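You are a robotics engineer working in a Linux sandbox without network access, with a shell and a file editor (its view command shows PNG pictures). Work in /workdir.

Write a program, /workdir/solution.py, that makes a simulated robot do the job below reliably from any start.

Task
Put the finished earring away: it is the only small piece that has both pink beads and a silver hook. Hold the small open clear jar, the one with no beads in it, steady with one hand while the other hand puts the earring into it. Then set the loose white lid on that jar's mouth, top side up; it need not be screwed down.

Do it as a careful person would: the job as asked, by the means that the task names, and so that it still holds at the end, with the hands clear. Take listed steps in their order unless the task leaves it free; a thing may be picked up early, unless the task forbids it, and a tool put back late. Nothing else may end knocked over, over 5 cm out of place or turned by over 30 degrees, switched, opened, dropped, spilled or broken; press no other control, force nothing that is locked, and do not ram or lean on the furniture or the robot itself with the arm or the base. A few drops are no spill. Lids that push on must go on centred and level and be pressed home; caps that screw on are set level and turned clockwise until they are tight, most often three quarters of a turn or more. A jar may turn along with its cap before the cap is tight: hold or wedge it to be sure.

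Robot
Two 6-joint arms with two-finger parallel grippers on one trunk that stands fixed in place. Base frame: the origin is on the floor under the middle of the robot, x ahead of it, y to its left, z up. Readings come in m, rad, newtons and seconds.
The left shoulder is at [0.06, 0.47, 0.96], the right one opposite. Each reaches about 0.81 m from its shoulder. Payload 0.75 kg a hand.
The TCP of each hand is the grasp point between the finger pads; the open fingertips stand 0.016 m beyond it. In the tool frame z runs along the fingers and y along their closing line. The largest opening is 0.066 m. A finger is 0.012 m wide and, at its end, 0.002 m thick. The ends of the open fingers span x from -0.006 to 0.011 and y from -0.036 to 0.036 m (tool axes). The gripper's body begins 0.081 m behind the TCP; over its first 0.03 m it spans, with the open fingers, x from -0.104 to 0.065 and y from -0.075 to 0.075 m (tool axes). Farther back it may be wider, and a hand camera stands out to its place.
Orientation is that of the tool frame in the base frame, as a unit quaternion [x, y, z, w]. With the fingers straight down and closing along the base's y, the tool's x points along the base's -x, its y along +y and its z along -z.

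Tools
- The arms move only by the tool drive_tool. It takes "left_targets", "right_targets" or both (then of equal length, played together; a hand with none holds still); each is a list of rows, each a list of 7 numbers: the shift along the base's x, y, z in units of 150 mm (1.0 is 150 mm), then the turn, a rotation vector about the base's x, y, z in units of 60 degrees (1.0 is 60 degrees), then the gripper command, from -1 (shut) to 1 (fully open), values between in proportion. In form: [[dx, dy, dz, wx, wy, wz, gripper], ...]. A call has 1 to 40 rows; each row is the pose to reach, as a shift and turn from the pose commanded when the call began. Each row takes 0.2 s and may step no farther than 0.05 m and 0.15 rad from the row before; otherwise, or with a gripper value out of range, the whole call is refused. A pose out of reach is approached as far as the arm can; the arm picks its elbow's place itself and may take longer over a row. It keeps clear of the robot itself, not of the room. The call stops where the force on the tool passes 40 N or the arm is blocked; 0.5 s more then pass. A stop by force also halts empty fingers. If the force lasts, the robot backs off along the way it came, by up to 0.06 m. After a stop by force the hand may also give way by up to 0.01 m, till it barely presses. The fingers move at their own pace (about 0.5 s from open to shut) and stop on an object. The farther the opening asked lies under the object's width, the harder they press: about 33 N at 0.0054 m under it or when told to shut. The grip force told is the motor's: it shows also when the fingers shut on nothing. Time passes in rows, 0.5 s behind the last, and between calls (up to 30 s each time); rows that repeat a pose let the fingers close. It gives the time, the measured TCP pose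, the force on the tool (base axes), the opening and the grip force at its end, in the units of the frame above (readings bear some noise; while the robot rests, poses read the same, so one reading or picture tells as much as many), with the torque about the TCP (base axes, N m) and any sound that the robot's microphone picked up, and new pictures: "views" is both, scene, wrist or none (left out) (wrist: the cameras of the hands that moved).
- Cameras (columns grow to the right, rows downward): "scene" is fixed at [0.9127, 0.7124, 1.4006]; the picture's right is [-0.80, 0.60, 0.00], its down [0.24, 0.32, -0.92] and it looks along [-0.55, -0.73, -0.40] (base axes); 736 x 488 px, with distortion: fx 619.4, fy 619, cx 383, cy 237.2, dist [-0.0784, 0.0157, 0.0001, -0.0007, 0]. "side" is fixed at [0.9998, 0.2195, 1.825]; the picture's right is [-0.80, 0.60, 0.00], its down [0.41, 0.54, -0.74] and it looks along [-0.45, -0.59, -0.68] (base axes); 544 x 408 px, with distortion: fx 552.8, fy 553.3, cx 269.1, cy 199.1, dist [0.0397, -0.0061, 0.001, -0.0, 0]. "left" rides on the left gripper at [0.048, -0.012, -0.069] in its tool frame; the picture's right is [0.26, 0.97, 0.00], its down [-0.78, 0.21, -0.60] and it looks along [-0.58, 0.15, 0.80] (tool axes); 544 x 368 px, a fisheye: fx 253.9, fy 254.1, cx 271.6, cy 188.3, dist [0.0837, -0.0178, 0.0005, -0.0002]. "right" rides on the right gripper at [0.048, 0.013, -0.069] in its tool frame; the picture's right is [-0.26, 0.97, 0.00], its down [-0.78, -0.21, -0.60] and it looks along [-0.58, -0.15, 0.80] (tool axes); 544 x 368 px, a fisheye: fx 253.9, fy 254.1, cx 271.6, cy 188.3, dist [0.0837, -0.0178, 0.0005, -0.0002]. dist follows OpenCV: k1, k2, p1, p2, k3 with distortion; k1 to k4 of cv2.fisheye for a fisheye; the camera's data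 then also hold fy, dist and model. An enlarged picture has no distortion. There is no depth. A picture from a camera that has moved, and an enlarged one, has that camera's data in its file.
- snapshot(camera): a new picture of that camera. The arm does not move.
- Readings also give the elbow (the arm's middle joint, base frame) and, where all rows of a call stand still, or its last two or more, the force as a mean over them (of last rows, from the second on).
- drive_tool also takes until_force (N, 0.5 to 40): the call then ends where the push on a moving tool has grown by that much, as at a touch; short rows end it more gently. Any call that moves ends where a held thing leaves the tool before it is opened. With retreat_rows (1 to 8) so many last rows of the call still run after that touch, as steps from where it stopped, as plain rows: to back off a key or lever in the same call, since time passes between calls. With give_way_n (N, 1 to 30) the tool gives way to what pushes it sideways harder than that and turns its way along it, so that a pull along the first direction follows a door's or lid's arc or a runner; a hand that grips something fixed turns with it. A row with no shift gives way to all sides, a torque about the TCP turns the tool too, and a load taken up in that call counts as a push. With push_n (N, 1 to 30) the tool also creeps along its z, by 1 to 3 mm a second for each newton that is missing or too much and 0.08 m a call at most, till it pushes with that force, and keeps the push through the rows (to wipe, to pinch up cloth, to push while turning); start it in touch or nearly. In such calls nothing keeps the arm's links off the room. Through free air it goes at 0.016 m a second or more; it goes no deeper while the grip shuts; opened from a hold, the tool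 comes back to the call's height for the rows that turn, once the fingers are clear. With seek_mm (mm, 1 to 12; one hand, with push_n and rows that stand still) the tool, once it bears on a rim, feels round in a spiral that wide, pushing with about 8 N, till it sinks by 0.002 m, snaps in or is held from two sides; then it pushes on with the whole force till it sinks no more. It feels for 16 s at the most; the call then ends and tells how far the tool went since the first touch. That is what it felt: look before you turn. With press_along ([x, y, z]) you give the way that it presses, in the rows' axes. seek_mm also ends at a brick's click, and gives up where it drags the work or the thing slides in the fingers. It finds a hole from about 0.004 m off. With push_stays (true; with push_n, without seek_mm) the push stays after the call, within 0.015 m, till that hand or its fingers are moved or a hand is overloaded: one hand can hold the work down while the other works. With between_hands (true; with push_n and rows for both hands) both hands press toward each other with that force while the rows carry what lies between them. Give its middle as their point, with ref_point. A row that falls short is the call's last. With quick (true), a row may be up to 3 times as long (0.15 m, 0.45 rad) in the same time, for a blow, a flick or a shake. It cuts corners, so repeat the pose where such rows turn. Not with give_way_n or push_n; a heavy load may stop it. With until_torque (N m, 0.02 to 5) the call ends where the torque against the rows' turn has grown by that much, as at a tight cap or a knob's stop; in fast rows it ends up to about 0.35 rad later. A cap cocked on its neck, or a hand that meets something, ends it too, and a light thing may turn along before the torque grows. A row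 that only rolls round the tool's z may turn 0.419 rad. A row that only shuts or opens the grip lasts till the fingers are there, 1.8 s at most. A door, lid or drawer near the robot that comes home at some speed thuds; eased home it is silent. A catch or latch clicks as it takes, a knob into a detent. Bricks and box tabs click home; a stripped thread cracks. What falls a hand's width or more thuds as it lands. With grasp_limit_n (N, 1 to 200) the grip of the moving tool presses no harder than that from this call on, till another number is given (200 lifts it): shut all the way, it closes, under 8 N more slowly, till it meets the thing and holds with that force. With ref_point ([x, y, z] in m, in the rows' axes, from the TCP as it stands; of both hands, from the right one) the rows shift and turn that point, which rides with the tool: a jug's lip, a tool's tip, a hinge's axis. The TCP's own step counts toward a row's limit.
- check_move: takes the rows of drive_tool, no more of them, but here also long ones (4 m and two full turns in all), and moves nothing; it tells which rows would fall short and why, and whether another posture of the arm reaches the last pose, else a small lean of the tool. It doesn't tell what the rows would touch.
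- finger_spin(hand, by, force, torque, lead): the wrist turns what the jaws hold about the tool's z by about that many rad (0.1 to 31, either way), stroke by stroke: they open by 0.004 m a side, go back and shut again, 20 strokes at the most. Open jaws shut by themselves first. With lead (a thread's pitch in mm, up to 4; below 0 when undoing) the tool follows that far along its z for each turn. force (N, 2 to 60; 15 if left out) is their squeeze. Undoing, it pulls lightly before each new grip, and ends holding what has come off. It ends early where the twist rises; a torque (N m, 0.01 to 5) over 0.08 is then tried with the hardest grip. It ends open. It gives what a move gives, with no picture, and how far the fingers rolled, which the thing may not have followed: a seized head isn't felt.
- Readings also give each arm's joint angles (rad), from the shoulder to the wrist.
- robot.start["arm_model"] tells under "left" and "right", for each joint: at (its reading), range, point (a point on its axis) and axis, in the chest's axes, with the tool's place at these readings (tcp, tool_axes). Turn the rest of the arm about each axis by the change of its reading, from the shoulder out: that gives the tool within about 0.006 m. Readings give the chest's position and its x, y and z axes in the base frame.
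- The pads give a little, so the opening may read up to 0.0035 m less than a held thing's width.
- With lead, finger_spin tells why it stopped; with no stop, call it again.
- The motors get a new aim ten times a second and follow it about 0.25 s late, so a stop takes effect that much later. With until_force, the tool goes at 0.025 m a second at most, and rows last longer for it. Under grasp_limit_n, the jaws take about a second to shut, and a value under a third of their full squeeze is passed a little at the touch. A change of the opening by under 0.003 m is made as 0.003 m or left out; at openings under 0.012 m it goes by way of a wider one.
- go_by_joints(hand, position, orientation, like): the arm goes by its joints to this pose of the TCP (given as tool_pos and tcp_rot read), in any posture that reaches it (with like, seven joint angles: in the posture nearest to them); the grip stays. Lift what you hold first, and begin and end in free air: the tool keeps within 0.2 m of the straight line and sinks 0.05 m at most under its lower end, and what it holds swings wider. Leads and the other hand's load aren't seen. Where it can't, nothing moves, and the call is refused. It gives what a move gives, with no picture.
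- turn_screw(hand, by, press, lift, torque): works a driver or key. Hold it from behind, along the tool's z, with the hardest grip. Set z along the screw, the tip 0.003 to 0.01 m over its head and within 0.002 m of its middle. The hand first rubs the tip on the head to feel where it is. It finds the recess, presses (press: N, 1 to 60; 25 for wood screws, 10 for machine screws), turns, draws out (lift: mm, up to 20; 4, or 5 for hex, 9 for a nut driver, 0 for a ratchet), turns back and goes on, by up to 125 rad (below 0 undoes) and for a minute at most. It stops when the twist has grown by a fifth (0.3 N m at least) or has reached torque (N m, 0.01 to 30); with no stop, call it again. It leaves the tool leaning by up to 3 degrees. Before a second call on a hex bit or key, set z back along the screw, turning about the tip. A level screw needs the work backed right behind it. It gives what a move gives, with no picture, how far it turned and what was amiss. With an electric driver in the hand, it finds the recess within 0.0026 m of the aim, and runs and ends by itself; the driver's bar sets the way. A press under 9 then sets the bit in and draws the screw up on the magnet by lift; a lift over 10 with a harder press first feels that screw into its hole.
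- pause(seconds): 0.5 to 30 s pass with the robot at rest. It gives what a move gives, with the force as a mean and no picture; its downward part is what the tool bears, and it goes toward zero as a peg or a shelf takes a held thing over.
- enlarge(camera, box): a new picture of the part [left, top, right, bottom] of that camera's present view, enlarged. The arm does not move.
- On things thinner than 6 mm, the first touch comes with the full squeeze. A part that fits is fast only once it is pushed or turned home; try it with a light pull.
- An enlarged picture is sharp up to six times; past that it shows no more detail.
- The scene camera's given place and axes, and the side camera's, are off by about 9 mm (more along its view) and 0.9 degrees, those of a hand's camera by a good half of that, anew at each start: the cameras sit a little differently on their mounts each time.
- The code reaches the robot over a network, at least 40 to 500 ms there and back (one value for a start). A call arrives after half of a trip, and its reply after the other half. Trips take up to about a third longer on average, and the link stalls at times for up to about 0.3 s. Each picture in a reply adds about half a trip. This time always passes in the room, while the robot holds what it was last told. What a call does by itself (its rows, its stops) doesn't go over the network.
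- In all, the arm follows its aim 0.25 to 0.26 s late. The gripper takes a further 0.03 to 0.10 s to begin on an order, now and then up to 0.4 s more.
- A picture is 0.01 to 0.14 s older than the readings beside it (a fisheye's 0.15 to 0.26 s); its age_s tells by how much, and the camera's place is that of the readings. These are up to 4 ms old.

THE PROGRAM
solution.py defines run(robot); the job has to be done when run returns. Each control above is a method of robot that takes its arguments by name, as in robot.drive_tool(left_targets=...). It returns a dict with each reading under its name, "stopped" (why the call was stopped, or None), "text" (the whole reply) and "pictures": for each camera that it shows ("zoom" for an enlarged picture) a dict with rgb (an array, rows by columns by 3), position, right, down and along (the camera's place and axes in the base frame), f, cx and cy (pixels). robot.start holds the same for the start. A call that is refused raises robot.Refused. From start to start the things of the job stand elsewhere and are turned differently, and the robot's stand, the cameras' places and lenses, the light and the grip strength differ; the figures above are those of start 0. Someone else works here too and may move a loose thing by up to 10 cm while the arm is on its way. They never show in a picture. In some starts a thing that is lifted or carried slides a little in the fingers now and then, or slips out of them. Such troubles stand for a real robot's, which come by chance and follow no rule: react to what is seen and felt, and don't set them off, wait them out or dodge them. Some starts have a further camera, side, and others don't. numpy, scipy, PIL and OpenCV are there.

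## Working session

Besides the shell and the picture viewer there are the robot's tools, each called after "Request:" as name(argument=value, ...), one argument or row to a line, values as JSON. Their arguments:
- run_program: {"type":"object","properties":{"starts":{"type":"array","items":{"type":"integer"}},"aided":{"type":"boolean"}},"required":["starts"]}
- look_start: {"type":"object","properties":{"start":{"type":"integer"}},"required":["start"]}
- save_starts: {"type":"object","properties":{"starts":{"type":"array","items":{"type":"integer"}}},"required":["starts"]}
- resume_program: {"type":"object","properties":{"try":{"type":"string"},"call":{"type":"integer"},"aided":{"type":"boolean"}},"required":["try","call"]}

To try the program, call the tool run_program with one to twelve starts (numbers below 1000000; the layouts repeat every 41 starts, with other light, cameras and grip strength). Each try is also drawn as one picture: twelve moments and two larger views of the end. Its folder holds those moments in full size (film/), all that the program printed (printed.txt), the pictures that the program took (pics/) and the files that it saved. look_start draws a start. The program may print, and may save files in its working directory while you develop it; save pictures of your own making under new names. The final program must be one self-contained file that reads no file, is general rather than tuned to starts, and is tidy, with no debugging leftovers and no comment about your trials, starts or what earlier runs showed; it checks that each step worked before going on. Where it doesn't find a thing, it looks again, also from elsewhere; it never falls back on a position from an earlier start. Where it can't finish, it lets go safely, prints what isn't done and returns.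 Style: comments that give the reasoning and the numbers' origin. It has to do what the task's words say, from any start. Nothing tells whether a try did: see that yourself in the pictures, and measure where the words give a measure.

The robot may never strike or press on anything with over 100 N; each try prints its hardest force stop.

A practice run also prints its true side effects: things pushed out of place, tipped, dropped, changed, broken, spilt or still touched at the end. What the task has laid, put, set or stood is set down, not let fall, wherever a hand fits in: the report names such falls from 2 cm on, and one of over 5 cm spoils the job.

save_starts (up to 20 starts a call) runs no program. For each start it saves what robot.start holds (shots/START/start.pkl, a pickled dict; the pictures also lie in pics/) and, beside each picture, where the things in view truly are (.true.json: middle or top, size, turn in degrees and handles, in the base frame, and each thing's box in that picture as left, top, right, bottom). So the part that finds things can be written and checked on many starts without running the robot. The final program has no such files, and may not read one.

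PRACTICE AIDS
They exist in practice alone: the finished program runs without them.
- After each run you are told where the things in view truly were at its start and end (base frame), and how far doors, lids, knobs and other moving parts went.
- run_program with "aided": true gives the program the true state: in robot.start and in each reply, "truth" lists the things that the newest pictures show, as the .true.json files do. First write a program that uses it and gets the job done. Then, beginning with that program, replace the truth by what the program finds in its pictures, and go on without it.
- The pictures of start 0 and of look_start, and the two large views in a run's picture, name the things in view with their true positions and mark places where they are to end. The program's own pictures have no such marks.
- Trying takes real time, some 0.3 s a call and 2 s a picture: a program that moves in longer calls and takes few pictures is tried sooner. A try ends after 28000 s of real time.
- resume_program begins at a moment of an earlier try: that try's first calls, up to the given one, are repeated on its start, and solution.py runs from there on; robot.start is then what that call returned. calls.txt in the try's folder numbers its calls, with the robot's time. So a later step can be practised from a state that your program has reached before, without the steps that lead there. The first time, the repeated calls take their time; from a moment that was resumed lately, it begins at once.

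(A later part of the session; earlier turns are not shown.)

```bash
cd /workdir; cat dev/arm.py
```

```text
from see import *

DEG = np.pi / 180
SLACK = np.array([3.5, 21, 7, 3, 5, 3]) * 0.001
LIMITS = np.array([[-3.05, 0.153, 0.25, -3.05, 0.2, -3.05], [3.05, 3.19, 2.91, 3.05, 2.2, 3.05]])


class Trouble(Exception):
    pass


def about(axis, angle):
    c, s = np.cos(angle), np.sin(angle)
    i, j = (axis + 1) % 3, (axis + 2) % 3
    matrix = np.eye(3)
    matrix[i, i], matrix[i, j], matrix[j, i], matrix[j, j] = c, -s, s, c
    return matrix


def bearing(v):
    return np.arctan2(v[1], v[0])


def apart(a, b):
    return np.hypot(*(a - b)[:2])


def stance(facing, lean=0.0, sway=0.0):
    """Tool axes with the camera's side (+x) toward the azimuth `facing`; the hand leans to that side by `lean`."""
    return about(2, facing) @ about(0, sway) @ about(1, lean) @ np.diag([1.0, -1.0, -1.0])


def finger_points(width, depths):
    return np.array([(x, side * (width / 2 + 2.2 * MM + 0.415 * min(depth, 0.06)), TIP - depth) for depth in depths for side in (1, -1)
                     for x in (-1.1 * MM - 0.42 * min(depth, 0.06), 8.5 * MM + 0.207 * depth)])


def hand_points(width):
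    """Points on the hand's outline, in the tool frame; the first 36 are the fingers'."""
    points = []
    points += [(x, y, depth) for x in (-0.025, 0.04) for y in np.linspace(-0.075, 0.075, 7) for depth in (0.088, 0.115)]
    points += [(x, y, depth) for y in (-0.022, 0, 0.022) for x, depth in (
        (0.048, 0.08), (0.065, 0.09), (0.065, 0.12), (-0.055, 0.095), (-0.075, 0.104), (-0.093, 0.113), (-0.104, 0.133))]
    points += [(0.04 * np.cos(a), 0.04 * np.sin(a), depth) for a in np.arange(6) * np.pi / 3 for depth in (0.15, 0.19, 0.23)]
    return np.vstack([finger_points(width, np.linspace(0, 0.088, 9)), np.array(points) * [1, 1, -1] + [0, 0, TIP]])


def clearance(points, posts):
    """Least distance from upright cylinders (middle of the top, radius) and from the robot's platform."""
    gaps = [np.hypot(np.maximum(0, points[:, 0] - 0.16), np.maximum(0, points[:, 2] - 0.87)).min()]
    for top, radius in posts:
        aside = np.linalg.norm(points[:, :2] - top[:2], axis=1) - radius
        gaps.append(np.hypot(np.maximum(0, aside), np.maximum(0, points[:, 2] - top[2])).min())
    return min(gaps)


class Arm:
    def __init__(self, robot, side):
        self.robot, self.side = robot, side
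        model = robot.start["arm_model"][side]
        shoulder, elbow, wrist = (np.array(model["point"][k]) for k in (1, 3, 5))
        self.shoulder = shoulder + robot.start["chest position"]
        self.upper, self.fore, self.hand = map(np.linalg.norm, (elbow - shoulder, wrist - elbow, model["tcp"] - wrist))
        self.read(robot.start)
        self.aim = self.position, self.axes
        self.lag = np.array([-SLACK, SLACK])
        self.opening, self.load = self.width, None
        self.lens = robot.start["pictures"][side]
        self.mount = calibrate_mount(self.lens, self.axes.T @ (self.lens["position"] - self.position), self.axes.T @ picture_axes(self.lens), self.width)

    def read(self, reply):
        self.reply = reply
        self.position = np.array(reply[self.side + "_tool_pos"])
        self.axes = Rotation.from_quat(reply[self.side + "_tcp_rot"]).as_matrix()
        self.width = reply[self.side + "_gripper_width"]
        self.q = self.joints(self.position, self.axes)

    def at(self, point):
        return self.position + self.axes @ point

    def joints(self, position, axes):
        wrist = position - self.hand * axes[:, 2] - self.shoulder
        span = np.linalg.norm(wrist)
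        swing, rise = bearing(wrist), np.arcsin(wrist[2] / span)
        upper, fore = (np.arccos(np.clip((a * a + span * span - b * b) / (2 * a * span), -1, 1))
                       for a, b in ((self.upper, self.fore), (self.fore, self.upper)))
        m = (about(2, swing) @ about(1, np.pi / 2 - rise + fore)).T @ axes
        return np.array([swing, rise + upper, upper + fore, bearing(m[:, 2]), np.arccos(np.clip(m[2, 2], -1, 1)), np.arctan2(m[2, 1], -m[2, 0])])

    def pose(self, q):
        upper, fore = (about(2, q[0]) @ about(1, np.pi / 2 - rise) for rise in (q[1], q[1] - q[2]))
        axes = fore @ about(2, q[3]) @ about(1, q[4]) @ about(2, q[5])
        return self.shoulder + self.upper * upper[:, 2] + self.fore * fore[:, 2] + self.hand * axes[:, 2], axes

    def margin(self, position, axes, rise=0.0):
        """How far the joints stay from their limits on the way up by `rise`."""
        q = np.array([self.joints(position + h * UP, axes) for h in np.linspace(0, rise, 3 if rise else 1)])
        if np.ptp(q, axis=0).max() > 1.2:
            return -1.0
        return min((q - LIMITS[0]).min(), (LIMITS[1] - q).min())

    def drive(self, poses, **options):
        path = [self.aim]
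        for position, axes in poses:
            shift, twist = position - path[-1][0], rotvec(axes @ path[-1][1].T)
            count = int(max(np.linalg.norm(shift) / 0.045, np.linalg.norm(twist) / 0.14)) + 1
            path += [(position - k / count * shift, turn(-k / count * twist) @ axes) for k in range(count - 1, -1, -1)]
        grip = float(np.clip(self.opening / 0.033 - 1, -1, 1))
        for first in range(1, len(path), 40):
            part = path[first:first + 40]
            rows = [[*map(float, (p - self.aim[0]) / 0.15), *map(float, rotvec(a @ self.aim[1].T) / (60 * DEG)), grip] for p, a in part]
            self.read(self.robot.drive_tool(**{self.side + "_targets": rows}, **options))
            self.aim = part[-1]
            short = [key for key in self.reply if "out of reach" in key]
            if self.reply["stopped"] or short:
                self.aim = self.pose(self.q + self.lag.mean(0))
                raise Trouble(f"the {self.side} hand was stopped: {self.reply['stopped'] or short[0]}")

    def follow(self, path, free=True):
        """path: joint positions."""
        start, before = self.q, self.q
        if (path[-1] < LIMITS[0] - 0.1).any() or (path[-1] > LIMITS[1]).any() or path[-1][2] < 0.1:
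            raise Trouble(f"the {self.side} hand cannot reach {path[-1]}")
        way = np.zeros(6)
        aims = []
        for q in path:
            moving = np.abs(q - before) > 0.0008
            way = np.where(moving, np.sign(q - before), way)
            before = np.where(moving, q, before)
            aims.append(q + self.lag.mean(0) + way * (self.lag[1] - self.lag[0]) / 2)
        aims += [aims[-1]] * 2 + ([path[-1] + self.lag.mean(0)] if free else [])
        self.drive([self.pose(q) for q in aims])
        if free:
            far = min(1.0, np.abs(path[-1] - start)[:3].max() / 0.1)
            miss = np.clip((0.6 + 0.4 * far) * (path[-1] - self.q), -0.03, 0.03) * np.abs(way)
            lag = self.lag + miss * np.where([way < 0, way > 0], 1, far)
            band = np.clip(lag[1] - lag[0], 1.4 * SLACK, 2.8 * SLACK)
            self.lag = np.clip(np.where(way > 0, [lag[1] - band, lag[1]], [lag[0], lag[0] + band]), -0.08, 0.08)

    def line(self, position, axes=None, step=0.02, free=True):
        axes = self.axes if axes is None else axes
        shift, twist = position - self.position, rotvec(axes @ self.axes.T)
        count = int(max(np.linalg.norm(shift) / step, np.linalg.norm(twist) / 0.1)) + 1
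        parts = np.r_[np.arange(1, count), count - 0.3, count] / count
        self.follow([self.joints(self.position + s * shift, turn(s * twist) @ self.axes) for s in parts], free)

    def swing(self, position, axes):
        """By the joints, and never lower than on the straight way."""
        goal = self.joints(position, axes)
        count = int(np.abs((goal - self.q) / [0.05, 0.06, 0.08, 0.12, 0.12, 0.12]).max()) + 1
        path = []
        for s in np.r_[np.arange(1, count), count - 0.3, count] / count:
            q = self.q + s * (goal - self.q)
            p, a = self.pose(q)
            dip = max(0, (1 - s) * self.position[2] + s * position[2] - p[2])
            q[:3] = self.joints(p + dip * UP, a)[:3]
            path.append(q)
        self.follow(path)

    def nudge(self, point, target):
        """A short move with the shoulder still, whose friction is the largest: the hand leans a little instead."""
        hinge = heading(self.q[0] + np.pi / 2)
        first, second = (self.joints(target - a @ point, a) for a in (self.axes, turn(0.02 * hinge) @ self.axes))
        self.follow([first + (second - first) * np.clip((self.q - first)[1] / (second - first)[1], -3, 3)])

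    def place(self, point, target, axes, within=1.2 * MM, tries=3, step=0.015):
        """Brings a point of the tool to the target."""
        for _ in range(tries):
            self.line(target - axes @ point, axes, step)
            if np.linalg.norm(self.at(point) - target) < within:
                break

    def touch_down(self, point, target, axes, stride=4 * MM):
        """Lowers the point, plumb over the target, until it is held up or has got there. True if it is held up."""
        height = self.at(point)[2]
        while height > target[2]:
            height -= stride
            before = self.at(point)[2]
            self.line(np.r_[target[:2], height] - axes @ point, axes, stride, free=False)
            if before - self.at(point)[2] < 0.3 * stride and self.at(point)[2] - height > 3 * MM:
                self.rest(2 * MM)
                return True
        self.rest()
        return False

    def rest(self, lift=0.0):
        self.drive([self.pose(self.joints(self.position + lift * UP, self.axes) + self.lag.mean(0))] * 2)

    def grip(self, opening, force=None):
        self.opening = opening
        self.drive([self.aim] * 4, **({"grasp_limit_n": force} if force else {}))

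    def take(self, name, least, most):
        if not least < self.width < most:
            self.grip(min(0.066, most + 0.012))
            raise Trouble(f"the {name} is not in the fingers")
        self.load = name

    def release(self, opening):
        self.load = None
        self.grip(opening)

    def view(self, picture=None):
        picture = picture or self.robot.snapshot(camera=self.side)["pictures"][self.side]
        return View(picture, self.at(self.mount[0]), self.axes @ self.mount[1])

    def close_view(self, point, radius):
        """An enlarged picture round a point."""
        wide = self.view(self.lens)
        size = np.array(wide.rgb.shape[1::-1])
        half = np.clip(radius / np.linalg.norm(point - wide.position) * wide.f[0], 40, 150)
        middle = np.clip(wide.project(point), half, size - half)
        box = [int(v) for v in np.r_[middle - half, middle + half]]
        return self.view(self.robot.enlarge(camera=self.side, box=box)["pictures"]["zoom"])
```

```bash
cd /workdir; cat dev/job.py
```

```text
from arm import *

JAR_TOP = 58 * MM
NECK = JAR_TOP - JAR.height
MOUTH = 17 * MM
TIPS = np.array([3.7 * MM, 0, TIP])
CARRY = BENCH + 0.105
HEIGHTS = {"jar": JAR.height, "lid": LID.height, "earring": BEAD}


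def note(*a):
    print(*[np.round(x * 1000, 1) if isinstance(x, np.ndarray) else round(float(x), 3) if isinstance(x, (float, np.floating)) else x for x in a])


def level(v):
    return unit(v * [1, 1, 0])


def on_level(view, point, height):
    return view.position + (point - view.position) * (height - view.position[2]) / (point - view.position)[2]


def find_rounds(view, thing, around, half, count=3, hidden=(), depth=0.025):
    """(likeness, fit) of the best matches, the best first."""
    image = log_image(view, hidden)
    fits = [(score, fit_round(view, image, thing, centre)) for centre, score in round_candidates(view, image, thing, around, half, count)]
    return sorted([(score * fit.quality, fit) for score, fit in fits if abs(fit.centre[2] - around[2]) < depth], key=lambda match: -match[0])


def sightings(view):
    """For each thing, (likeness, place) of what looks like it in a wide picture."""
    middle = on_level(view, view.position + view.axes @ [0, -0.3, 1], BENCH)
    jars, lids = ([(likeness, on_level(view, fit.centre, BENCH + thing.height)) for likeness, fit in
                   find_rounds(view, thing, middle + thing.height * UP, 0.3, 7, depth=0.045)] for thing in (JAR, LID))
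    spots = pink_spots(view, middle + BEAD * UP, 0.3)
    return {
        "jar": [(v, p) for v, p in jars if v > 0.09 and not any(w > 0.5 and apart(p, q) < 0.04 for w, q in lids)],
        "lid": [(v, p) for v, p in lids if v > 0.25 and not any(w > 0.2 and apart(p, q) < 0.04 for w, q in jars)],
        "earring": [(np.exp(-abs(np.log(area * strength / 5.3e-6))) / sum(apart(centre, s[0]) < 0.1 for s in spots), centre)
                    for centre, _, area, strength in spots if area * strength > 2e-6]}


def best(options):
    options = [o for o in options if np.isfinite(o[0])]
    if not options:
        raise Trouble("no pose in reach")
    return min(options, key=lambda o: o[0])[1:]


def shortfall(value, wanted, least):
    """A cost: 0 from the wanted value up, 1 at the least one, infinite below."""
    return np.inf if value < least else (max(0, wanted - value) / (wanted - least)) ** 2


def deepest(axes, pivot):
    """Where, from the middle of the jar's rim, the fingertips get lowest with the opened fingers clear of the neck."""
    fingers = (finger_points(0.011, np.arange(0, 0.04, 0.002)) - TIPS) @ axes.T
    way = level(axes[:, 2] + 0.01 * axes[:, 0])
    for depth in np.arange(14, -8, -1) * MM:
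        options = []
        for shift in np.arange(-8, 9) * MM:
            points = fingers + shift * way - depth * UP
            inward = MOUTH - np.hypot(points[:, 0], points[:, 1])
            gap = np.where(points[:, 2] < 0, inward, np.hypot(np.maximum(inward, 0), points[:, 2])).min()
            if gap > 2.5 * MM and apart(pivot, -shift * way) < 9 * MM:
                options.append((-gap, shift * way - depth * UP))
        if options:
            return best(options)[0]
    return 8 * MM * UP - pivot * [1, 1, 0]


class Job:
    def __init__(self, robot):
        self.arms = [Arm(robot, "left"), Arm(robot, "right")]
        self.hints = {name: [] for name in HEIGHTS}
        self.place = {}
        for arm in self.arms:
            self.observe(arm.view(arm.lens))

    def nearest(self, point):
        return min(self.arms, key=lambda arm: (arm.load is not None, apart(arm.shoulder, point)))

    def other(self, arm):
        return self.arms[arm is self.arms[0]]

    def posts(self, *names):
        return [(self.place[n] + (NECK * UP if n == "jar" else 0), 23 * MM) for n in names if n in self.place]

    # ---- getting about
    def rise(self, arm, height=CARRY):
        if arm.at(TIPS)[2] < height - 0.008:
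            arm.line(arm.position + (height - arm.at(TIPS)[2]) * UP)

    def travel(self, arm, position, axes):
        self.rise(arm)
        arm.swing(position, axes)

    def park(self, arm):
        outward = np.sign(arm.shoulder[1])
        position = arm.shoulder + [0.27, -0.08 * outward, 0.06]
        if np.linalg.norm(arm.position - position) > 0.05:
            self.travel(arm, position, stance(np.pi - 0.3 * outward))

    def hover(self, arm, point, aside=0):
        """Puts the point into the part of the camera's picture that the fingers leave free."""
        offset = arm.mount[0] + 0.2 * unit(np.array([-0.15, 0, 1]))
        options = []
        for lean in range(0, 60, 5):
            for facing in range(-90, 120, 30):
                axes = stance(bearing(arm.shoulder - point) + facing * DEG, lean * DEG)
                position = point - axes @ offset
                position[2] = max(position[2], CARRY + TIP)
                options.append((lean / 30 + abs(facing - aside) / 90 + shortfall(arm.margin(position, axes), 0.2, 0.03), position, axes))
        pose = best(options)
        self.park(self.other(arm))
        if not arm.load:
            arm.opening = 0.066
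        self.travel(arm, *pose)

    # ---- looking
    def observe(self, view):
        seen = sightings(view)
        for name, found in seen.items():
            note(' observe', name, *[x for f in found[:4] for x in f])
            self.hints[name] += [(likeness, p) for likeness, p in found if min(apart(arm.shoulder, p) for arm in self.arms) < 0.7]
        return seen

    def measure_round(self, arm, thing, guess):
        fits = find_rounds(arm.close_view(guess, 0.055), thing, guess, 0.06)
        note(' measure', arm.side, thing.name, *[x for v, f in fits[:1] for x in (f.centre, f.axis, f.quality, v)], [round(float(f.quality), 2) for _, f in fits[1:]])
        if not fits or fits[0][1].quality < 0.55:
            raise Trouble(f"the {thing.name} is not where it was")
        self.place[thing.name] = fits[0][1].centre
        return fits[0][1]

    def measure_earring(self, arm, guess, strict=False):
        view = arm.close_view(guess, 0.05)
        hidden = [cylinder(top, UP, radius + MM, top[2] - BENCH) for top, radius in self.posts("jar")] if strict else ()
        fits = []
        for centre, angle, _, _ in pink_spots(view, guess, 0.03):
            cover, stray, direction, side = fit_hook(view, centre, angle, hidden)
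            note(' measure earring', centre, cover, stray, direction, side)
            fits.append((2.5 * stray * strict - cover, centre, direction, side))
        if not fits or min(fit[0] for fit in fits) > (-0.62 if strict else -0.4):
            raise Trouble("no pink beads on a hook here")
        self.place["earring"], direction, side = best(fits)
        return self.place["earring"], direction, side

    def confirm(self, name, guess):
        arm = self.nearest(guess)
        for _ in range(3):
            self.hover(arm, guess)
            near = [(apart(p, guess) - 0.1 * likeness, p) for likeness, p in self.observe(arm.view())[name] if apart(p, guess) < 0.13]
            seen = best(near)[0] if near else guess
            if apart(seen, guess) < 0.035:
                break
            guess = seen
        if name == "earring":
            return self.measure_earring(arm, seen, strict=True)
        return self.measure_round(arm, JAR if name == "jar" else LID, seen)

    def surveys(self):
        for lean in (0, 20):
            for angle in (50, 10, -30, -65):
                for arm in self.arms[::-1]:
                    way = -np.sign(arm.shoulder[1]) * angle * DEG
                    if not arm.load:
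                        yield arm, arm.shoulder + 0.42 * heading(way) + 0.04 * UP, stance(way + np.pi, lean * DEG)

    def find(self, name):
        """Looks closely at the likeliest place; where that fails, surveys the bench from one pose after another."""
        if name in self.place:
            self.hints[name] = [(9, np.r_[self.place.pop(name)[:2], BENCH + HEIGHTS[name]])]
        tried = []
        for survey in [None, *self.surveys()]:
            if survey:
                arm, position, axes = survey
                self.park(self.other(arm))
                arm.opening = 0.066
                self.travel(arm, position, axes)
                self.observe(arm.view())
            for _ in range(2):
                hints = [(-likeness, p) for likeness, p in self.hints[name] if all(apart(p, q) > 0.03 for q in tried)]
                if hints:
                    tried += best(hints)
                    with suppress(Trouble):
                        return self.confirm(name, tried[-1])
        raise Trouble(f"the {name} was not found")

    # ---- the earring
    def plan_pick(self, arm, centre, direction):
        outline = hand_points(0.018)
        options = []
        for flip, lean, skew, sway in product((0, 1), range(-20, 35, 5), (0, 12, -12, 24, -24), (0, 10, -10)):
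            tilt = lean * DEG * (1 if flip else -1)
            axes = stance(direction + flip * np.pi + skew * DEG, tilt, sway * DEG)
            point = TIPS + [np.clip(tilt / (25 * DEG), -1, 1) * 3.8 * MM, 0, 0]
            position = centre - BEAD * UP - axes @ point
            cost = ((25 - lean) / 40) ** 2 + 0.3 * flip + (skew / 20) ** 2 + (sway / 10) ** 2
            cost += shortfall(arm.margin(position, axes, 0.1), 0.2, 0.03)
            cost += 3 * shortfall(clearance(position + outline @ axes.T, self.posts("jar", "lid")), 0.015, 0.002)
            options.append((cost, axes, point, (flip, lean, skew, sway, round(float(cost), 2))))
        note('pick plan', best(options)[2])
        return best(options)[:2]

    def pick_earring(self):
        centre, planned, side = self.find("earring")
        arm = self.nearest(centre)
        axes, point = self.plan_pick(arm, centre, planned)
        arm.opening = 0.018
        self.travel(arm, centre + 0.1 * UP - axes @ point, axes)
        for height in (0.035, 0.008):
            centre, direction, side = self.measure_earring(arm, centre)
            arm.place(point, centre + height * UP, about(2, direction - planned) @ axes, 2 * MM)
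        centre, direction, side = self.measure_earring(arm, centre)
        for _ in range(4):
            grasp = about(2, direction - planned) @ axes
            if not arm.touch_down(point, centre - 0.025 * UP, grasp):
                raise Trouble("the bench was not felt")
            centre, direction, side = self.measure_earring(arm, np.r_[centre[:2], arm.at(point)[2] + BEAD])
            off = about(2, -direction) @ (centre - arm.at(point))
            note(' floor', arm.at(point), off)
            if abs(off[0]) < 1.6 * MM and abs(off[1]) < 3.5 * MM:
                break
            arm.line(arm.position + 0.008 * UP)
            arm.place(point, centre + 0.005 * UP, grasp)
        arm.grip(0, 12)
        note(' width', arm.width)
        arm.take("earring", 3 * MM, 8 * MM)
        pivot = point + arm.axes.T @ (BEAD * UP + PIVOT * heading(direction))
        along, across = (arm.axes.T @ heading(direction + angle) for angle in (0, -side * np.pi / 2))
        self.rise(arm)
        return arm, pivot, along, across

    def step_aside(self, arm):
        spot = arm.at(TIPS)
        outward = np.sign(arm.shoulder[1])
        spot[1] = outward * max(outward * spot[1], outward * self.place["jar"][1] + 0.2)
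        stances = [stance(bearing(arm.shoulder - spot), lean * DEG) for lean in range(0, 50, 5)]
        axes, = best([(k / 4 + shortfall(arm.margin(spot - a @ TIPS, a), 0.3, 0.03), a) for k, a in enumerate(stances)])
        self.travel(arm, spot - axes @ TIPS, axes)

    def hold_jar(self, holder):
        point = TIPS - [0, 0, 7 * MM]
        ring = self.place["jar"]
        outline = hand_points(0.066)
        options = []
        for aside, lean in product(range(-80, 85, 10), (50, 55, 60)):
            axes = stance(bearing(holder.shoulder - ring) + aside * DEG, lean * DEG)
            position = ring - 0.022 * UP - axes @ point
            cost = ((lean - 55) / 10) ** 2 + (aside / 60) ** 2 + shortfall(holder.margin(position, axes, 0.08), 0.25, 0.03)
            cost += 2 * shortfall(clearance(position + outline @ axes.T, self.posts("lid")), 0.025, 0.005)
            cost += 2 * shortfall(axes[:, 2] @ level(self.other(holder).shoulder - ring), 0.5, -0.3)
            options.append((cost, axes, (aside, lean, round(float(cost), 2))))
        axes, plan = best(options)
        note('hold plan', plan)
        back = -level(axes[:, 2])
        holder.opening = 0.066
        self.travel(holder, ring + 0.06 * UP + 0.025 * back - axes @ point, axes)
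        for offset in (0.025 * UP + 0.015 * back, -0.022 * UP):
            ring = self.measure_round(holder, JAR, ring).centre
            holder.place(point, ring + offset, axes, 1.5 * MM)
        holder.grip(0, 8)
        note(' held', holder.width)
        holder.take("jar", 0.040, 0.049)

    def insert(self, arm, pivot, along, across):
        ring, holder = self.place["jar"], self.other(arm)
        other = holder.position + hand_points(0.046) @ holder.axes.T
        outline = hand_points(0.008)
        options = []
        for facing, lean in product(range(0, 360, 10), range(-45, 50, 5)):
            axes = stance(facing * DEG, lean * DEG)
            position = ring + 0.006 * UP - axes @ TIPS
            steep = np.arcsin(-(axes @ along)[2])
            cost = (lean / 30) ** 2 + shortfall(arm.margin(position, axes, 0.06), 0.2, 0.03) + shortfall(steep, 45 * DEG, 10 * DEG)
            if np.isfinite(cost):
                points = position + outline @ axes.T
                gap = np.linalg.norm(points[16:, None] - other[None], axis=2).min()
                cost += 2 * shortfall(gap, 0.04, 0.015) + shortfall(clearance(points, []), 0.03, 0.01)
                options.append((cost, axes, (facing, lean, round(steep / DEG), round(float(gap), 3), round(float(cost), 2))))
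        axes, plan = best(options)
        note('insert plan', plan)
        hook = pivot + 4.5 * MM * across
        self.travel(arm, ring + 0.06 * UP + 0.04 * level(arm.shoulder - ring) - axes @ hook, axes)
        arm.line(ring + 0.058 * UP - axes @ hook, axes)
        ring = self.measure_round(arm, JAR, ring).centre
        arm.place(hook, ring + (NECK + 0.031) * UP, axes)
        fit = self.measure_round(arm, JAR, ring)
        arm.place(hook, fit.centre + (NECK + 0.029) * fit.axis, axes)
        arm.place(hook, fit.centre + (NECK + 0.008) * fit.axis, axes, 2 * MM, step=0.006)
        end = deepest(axes, axes @ (pivot - TIPS))
        note(' deepest', end)
        arm.place(TIPS, fit.centre + NECK * fit.axis + end + MM * axes @ across, axes, 2 * MM, 2, 0.005)
        note(' at', arm.at(TIPS) - fit.centre - NECK * fit.axis)
        arm.release(0.011)
        arm.line(arm.position + 0.05 * UP)

    def earring_in_jar(self):
        for aside in (0, 60):
            fit = self.find("jar") if not aside else None
            arm = self.nearest(self.place["jar"])
            if aside:
                self.hover(arm, self.place["jar"], aside)
                fit = self.measure_round(arm, JAR, self.place["jar"])
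            floor = fit.centre - (JAR.height - 6 * MM) * fit.axis
            spots = pink_spots(arm.close_view(floor, 0.04), floor, 0.035)
            note(' in jar', *[x for s in spots for x in (s[0] - floor, s[2] * s[3] * 1e6)])
            if any(apart(centre, floor) < 22 * MM for centre, *_ in spots):
                return True
        return False

    def stow_earring(self):
        arm, *grasp = self.pick_earring()
        self.step_aside(arm)
        holder = self.other(arm)
        try:
            self.hold_jar(holder)
        except Trouble as trouble:
            print(trouble)
            self.let_go(holder)
            self.find("jar")
            self.hold_jar(holder)
        floor = cylinder(self.place["jar"] - (JAR.height - 0.014) * UP, UP, 0.023, 0.016)
        before = pink_amount(holder.view(), floor)
        self.insert(arm, *grasp)
        note('pink', before * 1e6, pink_amount(holder.view(), floor) * 1e6)
        self.park(arm)

    # ---- the lid
    def plan_lid(self, arm):
        lid, ring = self.place["lid"], self.place["jar"]
        outline = hand_points(0.06)
        options = []
        for lean in range(15, 50, 5):
            picks, sets = [], []
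            for facing in range(0, 360, 10):
                axes = stance(facing * DEG, lean * DEG)
                for target, rise, found in ((lid - 0.006 * UP, 0.09, picks), (ring + 0.008 * UP, 0.05, sets)):
                    position = target - axes @ TIPS
                    cost = shortfall(arm.margin(position, axes, rise), 0.35, 0.03) + 0.15 * np.abs(arm.joints(position, axes)[[3, 5]]).sum()
                    if found is picks and apart(lid, ring) > 0.02:
                        cost += 3 * shortfall(clearance(position + outline @ axes.T, self.posts("jar")), 0.02, 0.003)
                    found.append((cost, facing))
            options.append((min(picks)[0] + min(sets)[0] + ((lean - 28) / 25) ** 2, lean, min(picks)[1], min(sets)[1]))
        note('lid plan', best(options))
        lean, pick, put = np.array(best(options)) * DEG
        return stance(pick, lean), stance(put, lean)

    def pick_lid(self, arm, axes):
        point = TIPS + [4.8 * MM, 0, 0]
        lid = self.place["lid"]
        arm.opening = 0.062
        self.travel(arm, np.r_[lid[:2], max(CARRY, lid[2] + 0.06)] - axes @ point, axes)
        for height in (0.025, -0.009):
            lid = self.measure_round(arm, LID, lid).centre
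            arm.place(point, lid + height * UP - 0.002 * level(axes[:, 0]), axes)
        top, axis = arm.axes.T @ (lid - arm.position) * [1, 0, 1], unit(arm.axes[2] * [1, 0, 1])
        arm.grip(0, 12)
        note(' lid width', arm.width, top, axis)
        arm.take("lid", 0.040, 0.049)
        self.rise(arm, max(CARRY, lid[2] + 0.04))
        return top, axis

    def lid_in_hand(self, arm, view, top, axis):
        image = log_image(view)
        fits = [fit_round(view, image, SHADED_LID, arm.at(top + shift), arm.axes @ axis, 0.1, arm.axes[:, 1])
                for shift in np.array([[0, 0, 0], [4, 0, 0], [-4, 0, 0], [0, 0, 4], [0, 0, -4]]) * MM]
        fit = max(fits, key=lambda fit: fit.quality)
        note(' in hand', arm.axes.T @ (fit.centre - arm.position), arm.axes.T @ fit.axis, [round(float(f.quality), 2) for f in fits])
        if fit.quality < 0.45:
            raise Trouble("the lid has shifted in the fingers")
        return arm.axes.T @ (fit.centre - arm.position), arm.axes.T @ fit.axis

    def set_lid(self, arm, axes, top, axis):
        ring, upright = self.place["jar"], UP
        self.travel(arm, ring + 0.065 * UP - axes @ top, axes)
        for height in (0.045, 0.03, 0.028):
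            view = arm.close_view((ring + arm.at(top)) / 2, 0.052)
            top, axis = self.lid_in_hand(arm, view, top, axis)
            hidden = [cylinder(arm.at(top + MM * axis), arm.axes @ axis, 23.5 * MM, 14 * MM)]
            if height > 0.029:
                fits = find_rounds(view, JAR, ring, 0.05, hidden=hidden)
                if not fits or fits[0][1].quality < 0.5:
                    raise Trouble("the jar is not where it was")
                ring, upright = fits[0][1][:2]
                note(' ring', ring, upright, fits[0][1].quality)
                axes = turn(np.cross(axes @ axis, upright)) @ axes
            else:
                fit = fit_round(view, log_image(view, hidden), SHADED_JAR, ring, upright, 0.005, search=1.5 * MM)
                note(' ring', fit.centre, fit.axis, fit.quality)
                if fit.quality > 0.6 and np.linalg.norm(fit.centre - ring) < 3 * MM:
                    ring = fit.centre
            arm.place(top, ring + height * upright + OFFSET, axes, 0.7 * MM if height < 0.029 else 1.5 * MM, 5)
            note(' off', arm.at(top) - ring - height * upright)
        self.place["jar"] = ring
        held = arm.touch_down(top, ring + 0.015 * upright + OFFSET - 0.012 * UP, axes, 3 * MM)
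        note(' down', held, arm.at(top) - ring - 0.015 * upright * [1, 1, 0])
        arm.close_view(ring, 0.05)
        arm.release(0.06)
        arm.line(arm.position + 0.03 * UP)
        view = arm.close_view(ring, 0.05)
        fits = find_rounds(view, LID, ring + 0.015 * UP, 0.04)
        note(' after', *[x for v, f in fits[:1] for x in (f.centre - ring, f.axis, f.quality)])

    def close_jar(self):
        self.find("lid")
        arm = self.nearest(self.place["lid"])
        pick, put = self.plan_lid(arm)
        self.set_lid(arm, put, *self.pick_lid(arm, pick))

    def let_go(self, arm):
        if arm.load == "jar":
            arm.release(0.066)
            arm.line(arm.position + 0.07 * UP - 0.02 * level(arm.axes[:, 2]))
        self.rise(arm)


OFFSET = np.zeros(3)


def run(robot):
    job = Job(robot)
    job.find("jar")
    job.find("lid")
    job.stow_earring()
    for arm in job.arms:
        job.let_go(arm)
    job.close_jar()
    for arm in job.arms:
        job.park(arm)
```

```bash
cd /workdir; cat dev/exp2.py; cat dev/wrapper.py; cat solution.py; cat dev/data.py; cat dev/pics.py
```

```text
from job import *
import pickle,json
def plumb(fit,point):
    h=(point-fit.centre)@fit.axis
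    return fit.centre+h*(fit.axis-UP)
def prep(robot):
    job=Job(robot)
    job.find('jar');job.find('lid')
    arm=job.nearest(job.place['lid'])
    pick,axes=job.plan_lid(arm)
    lean=np.arccos(-pick[2,2])
    point = TIPS + [4.8 * MM, 0, 0]
    lid = job.place["lid"]
    arm.opening = 0.062
    job.travel(arm, np.r_[lid[:2], max(CARRY, lid[2] + 0.06)] - pick @ point, pick)
    for height in (0.025, -0.009):
        fit = job.measure_round(arm, LID, lid)
        lid=plumb(fit,arm.at(point))
        arm.place(point, lid + height * UP - 0.002 * level(pick[:, 0]), pick)
    top, axis = arm.axes.T @ (lid - arm.position) * [1, 0, 1], unit(arm.axes.T@fit.axis * [1, 0, 1])
    arm.grip(0, 12)
    note(' lid width', arm.width, top, axis)
    job.rise(arm)
    ring=job.place['jar']
    job.travel(arm,ring+0.09*UP-axes@top,axes)
    for h in (0.075,0.06):
        arm.place(top,ring+h*UP,axes)
        view=arm.close_view((ring+arm.at(top))/2,0.065)
        top,axis=job.lid_in_hand(arm,view,top,axis)
        hidden=[cylinder(arm.at(top+MM*axis),arm.axes@axis,23.5*MM,14*MM)]
        fit=find_rounds(view,JAR,ring,0.05,hidden=hidden)[0][1]
        note('ring',h,fit.centre,fit.axis,fit.quality,'plumb',plumb(fit,arm.at(top)))
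        ring=plumb(fit,arm.at(top))
        f=level(axes[:,0])
        if h==0.075: axes=turn(np.cross(axes@axis,unit(fit.axis+np.tan(14*DEG)*heading(arm.q[0]+np.pi/2))))@axes
    t={t['name']:np.array(t['centre']) for t in robot.snapshot(camera=arm.side)['truth']}
    true=arm.at(top)-0.006*unit(UP+0.25*heading(arm.q[0]+np.pi/2))-t['jar lid']+t['spare bead jar']+0.0166*UP
    note('ring',ring,'true ring',true)
    for a in job.arms: a.robot=None
    pickle.dump((job,arm,top,axis,axes,ring,true,fit.axis),open('/workdir/dev/state.pkl','wb'))
def test(robot,P):
    job,arm,top,axis,axes,ring,true,upright=pickle.load(open('/workdir/dev/state.pkl','rb'))
    for a in job.arms: a.robot=robot
    f=heading(arm.q[0]+np.pi/2);l=heading(arm.q[0])
    def tr(tag):
        t={t['name']:np.array(t['centre']) for t in robot.snapshot(camera=arm.side)['truth']}
        d=t['jar lid']-t['spare bead jar'];r=arm.at(top)-true
        note(tag,'read',np.array([r@f,r@l,r[2]]),'true',np.array([d@f,d@l,d[2]]),'jar',t['spare bead jar'])
    e=np.array(P['e'])*MM
    ring=true+e[0]*f+e[1]*l+e[2]*UP
    n=unit(UP+np.tan(14*DEG)*f)
    start=ring+(NECK+P['clear']*MM)*UP+0.012*n+P['d']*MM*f
    arm.place(top,start+0.005*UP,axes,2*MM)
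    tr('above')
    arm.nudge(top,start)
    tr('hooked')
    goal=arm.joints(start-arm.axes@top,arm.axes)
    for k in (1,2,3):
        arm.nudge(top,start-k/3*P['slide']*MM*f-(k-1)/2*P['sink']*MM*UP)
        tr('slid')
    arm.release(0.06)
    tr('released')
def run(robot):
    P=json.load(open('/workdir/dev/P.json'))
    if 'arm_model' in robot.start and robot.start['t']<1: return prep(robot)
    p=P.pop(0);json.dump(P,open('/workdir/dev/P.json','w'));print(p)
    test(robot,p)
import sys; sys.path.insert(0,'/workdir/dev')
import job, arm, pickle, inspect, numpy as np
np.set_printoptions(suppress=True,linewidth=200)
REC=[]
_view=arm.Arm.view
def view(self,picture=None):
    v=_view(self,picture)
    st=[f.function for f in inspect.stack()[1:5]]
    if picture is not self.lens or st[0]!='close_view':
        REC.append(dict(picture=v.picture,position=v.position,axes=v.axes,tool=(self.position,self.axes),width=self.width,side=self.side,stack=st,place=dict(J.place) if J else {}))
    return v
arm.Arm.view=view
J=None
_init=job.Job.__init__
def init(self,robot):
    global J
    _init(self,robot);J=self
job.Job.__init__=init
def run(robot):
    try: job.run(robot)
    finally: pickle.dump(REC,open('rec.pkl','wb'))
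import sys; sys.path.insert(0,'/workdir/dev')
import job, arm, pickle, inspect, numpy as np
np.set_printoptions(suppress=True,linewidth=200)
REC=[]
_view=arm.Arm.view
def view(self,picture=None):
    v=_view(self,picture)
    st=[f.function for f in inspect.stack()[1:5]]
    if picture is not self.lens or st[0]!='close_view':
        REC.append(dict(picture=v.picture,position=v.position,axes=v.axes,tool=(self.position,self.axes),width=self.width,side=self.side,stack=st,place=dict(J.place) if J else {}))
    return v
arm.Arm.view=view
J=None
_init=job.Job.__init__
def init(self,robot):
    global J
    _init(self,robot);J=self
job.Job.__init__=init
def run(robot):
    import exp2
    try: exp2.run(robot)
    finally: pickle.dump(REC,open('rec.pkl','wb'))
from see import *
import pickle,glob,json,os
from scipy.spatial.transform import Rotation as R
np.set_printoptions(precision=4,suppress=True,linewidth=200)
def tool(r,h): return np.array(r[h+'_tool_pos']),R.from_quat(r[h+'_tcp_rot']).as_matrix()
def mounts(s):
    M={}
    for h in ('left','right'):
        p,Rt=tool(s,h);c=s['pictures'][h]
        M[h]=calibrate_mount(c,Rt.T@(c['position']-p),Rt.T@picture_axes(c),s[h+'_gripper_width'])
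    return M
def hview(c,r,h,M):
    p,Rt=tool(r,h);v=View(c,p+Rt@M[h][0],Rt@M[h][1]);v.tool=(p,Rt);v.width=r[h+'_gripper_width'];return v
def starts():
    for i in sorted(int(x) for x in os.listdir('shots')):
        s=pickle.load(open(f'shots/{i}/start.pkl','rb'));T={}
        for c in s['pictures']:
            for t in json.load(open(f'shots/{i}/pics/000_{c}.true.json'))['things']: T.setdefault(t['name'],np.array(t['centre']))
        yield i,s,T
def logviews(f):
    log=pickle.load(open(f,'rb'));M=mounts(log[0]);T={}
    for r in log:
        for t in r.get('truth',[]): T[t['name']]=np.array(t['centre'])
        if 'tag' not in r: continue
        k=list(r['pictures'])[0]
        if k!='zoom': h=k;last=r
        yield r['tag'],h,hview(r['pictures'][k],last,h,M),dict(T)
def recs(pat):
    for f in sorted(glob.glob(f'runs/{pat}*/rec.pkl')):
        for k,r in enumerate(pickle.load(open(f,'rb'))):
            v=View(r['picture'],r['position'],r['axes']);v.tool=r['tool'];v.width=r['width'];v.side=r['side'];v.stack=r['stack'];v.place=r['place']
            yield f.split('/')[1],k,v
def ground(v,z):
    c=v.axes@np.r_[(np.array(v.rgb.shape[1::-1])/2-v.centre)/v.f,1]
    return v.position+c*(z-v.position[2])/c[2]
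import sys,glob,cv2,numpy as np,os
from mont import mont
d=glob.glob(f'runs/{sys.argv[1]}*')[0]
fs=sorted(glob.glob(d+'/pics/*.png'))
sel=eval('fs['+sys.argv[2]+']') if ':' in sys.argv[2] else [f for f in fs if int(os.path.basename(f)[:3]) in eval(sys.argv[2]+',')]
S=int(sys.argv[4]) if len(sys.argv)>4 else 400
ims=[]
for f in sel:
    i=cv2.imread(f);k=S/max(i.shape[:2]);i=cv2.resize(i,None,fx=k,fy=k,interpolation=cv2.INTER_AREA)
    cv2.putText(i,os.path.basename(f)[:-4],(4,14),0,0.5,(0,0,255),1);ims.append(i)
mont(ims,'v/a.png',int(sys.argv[3]) if len(sys.argv)>3 else 4)
```

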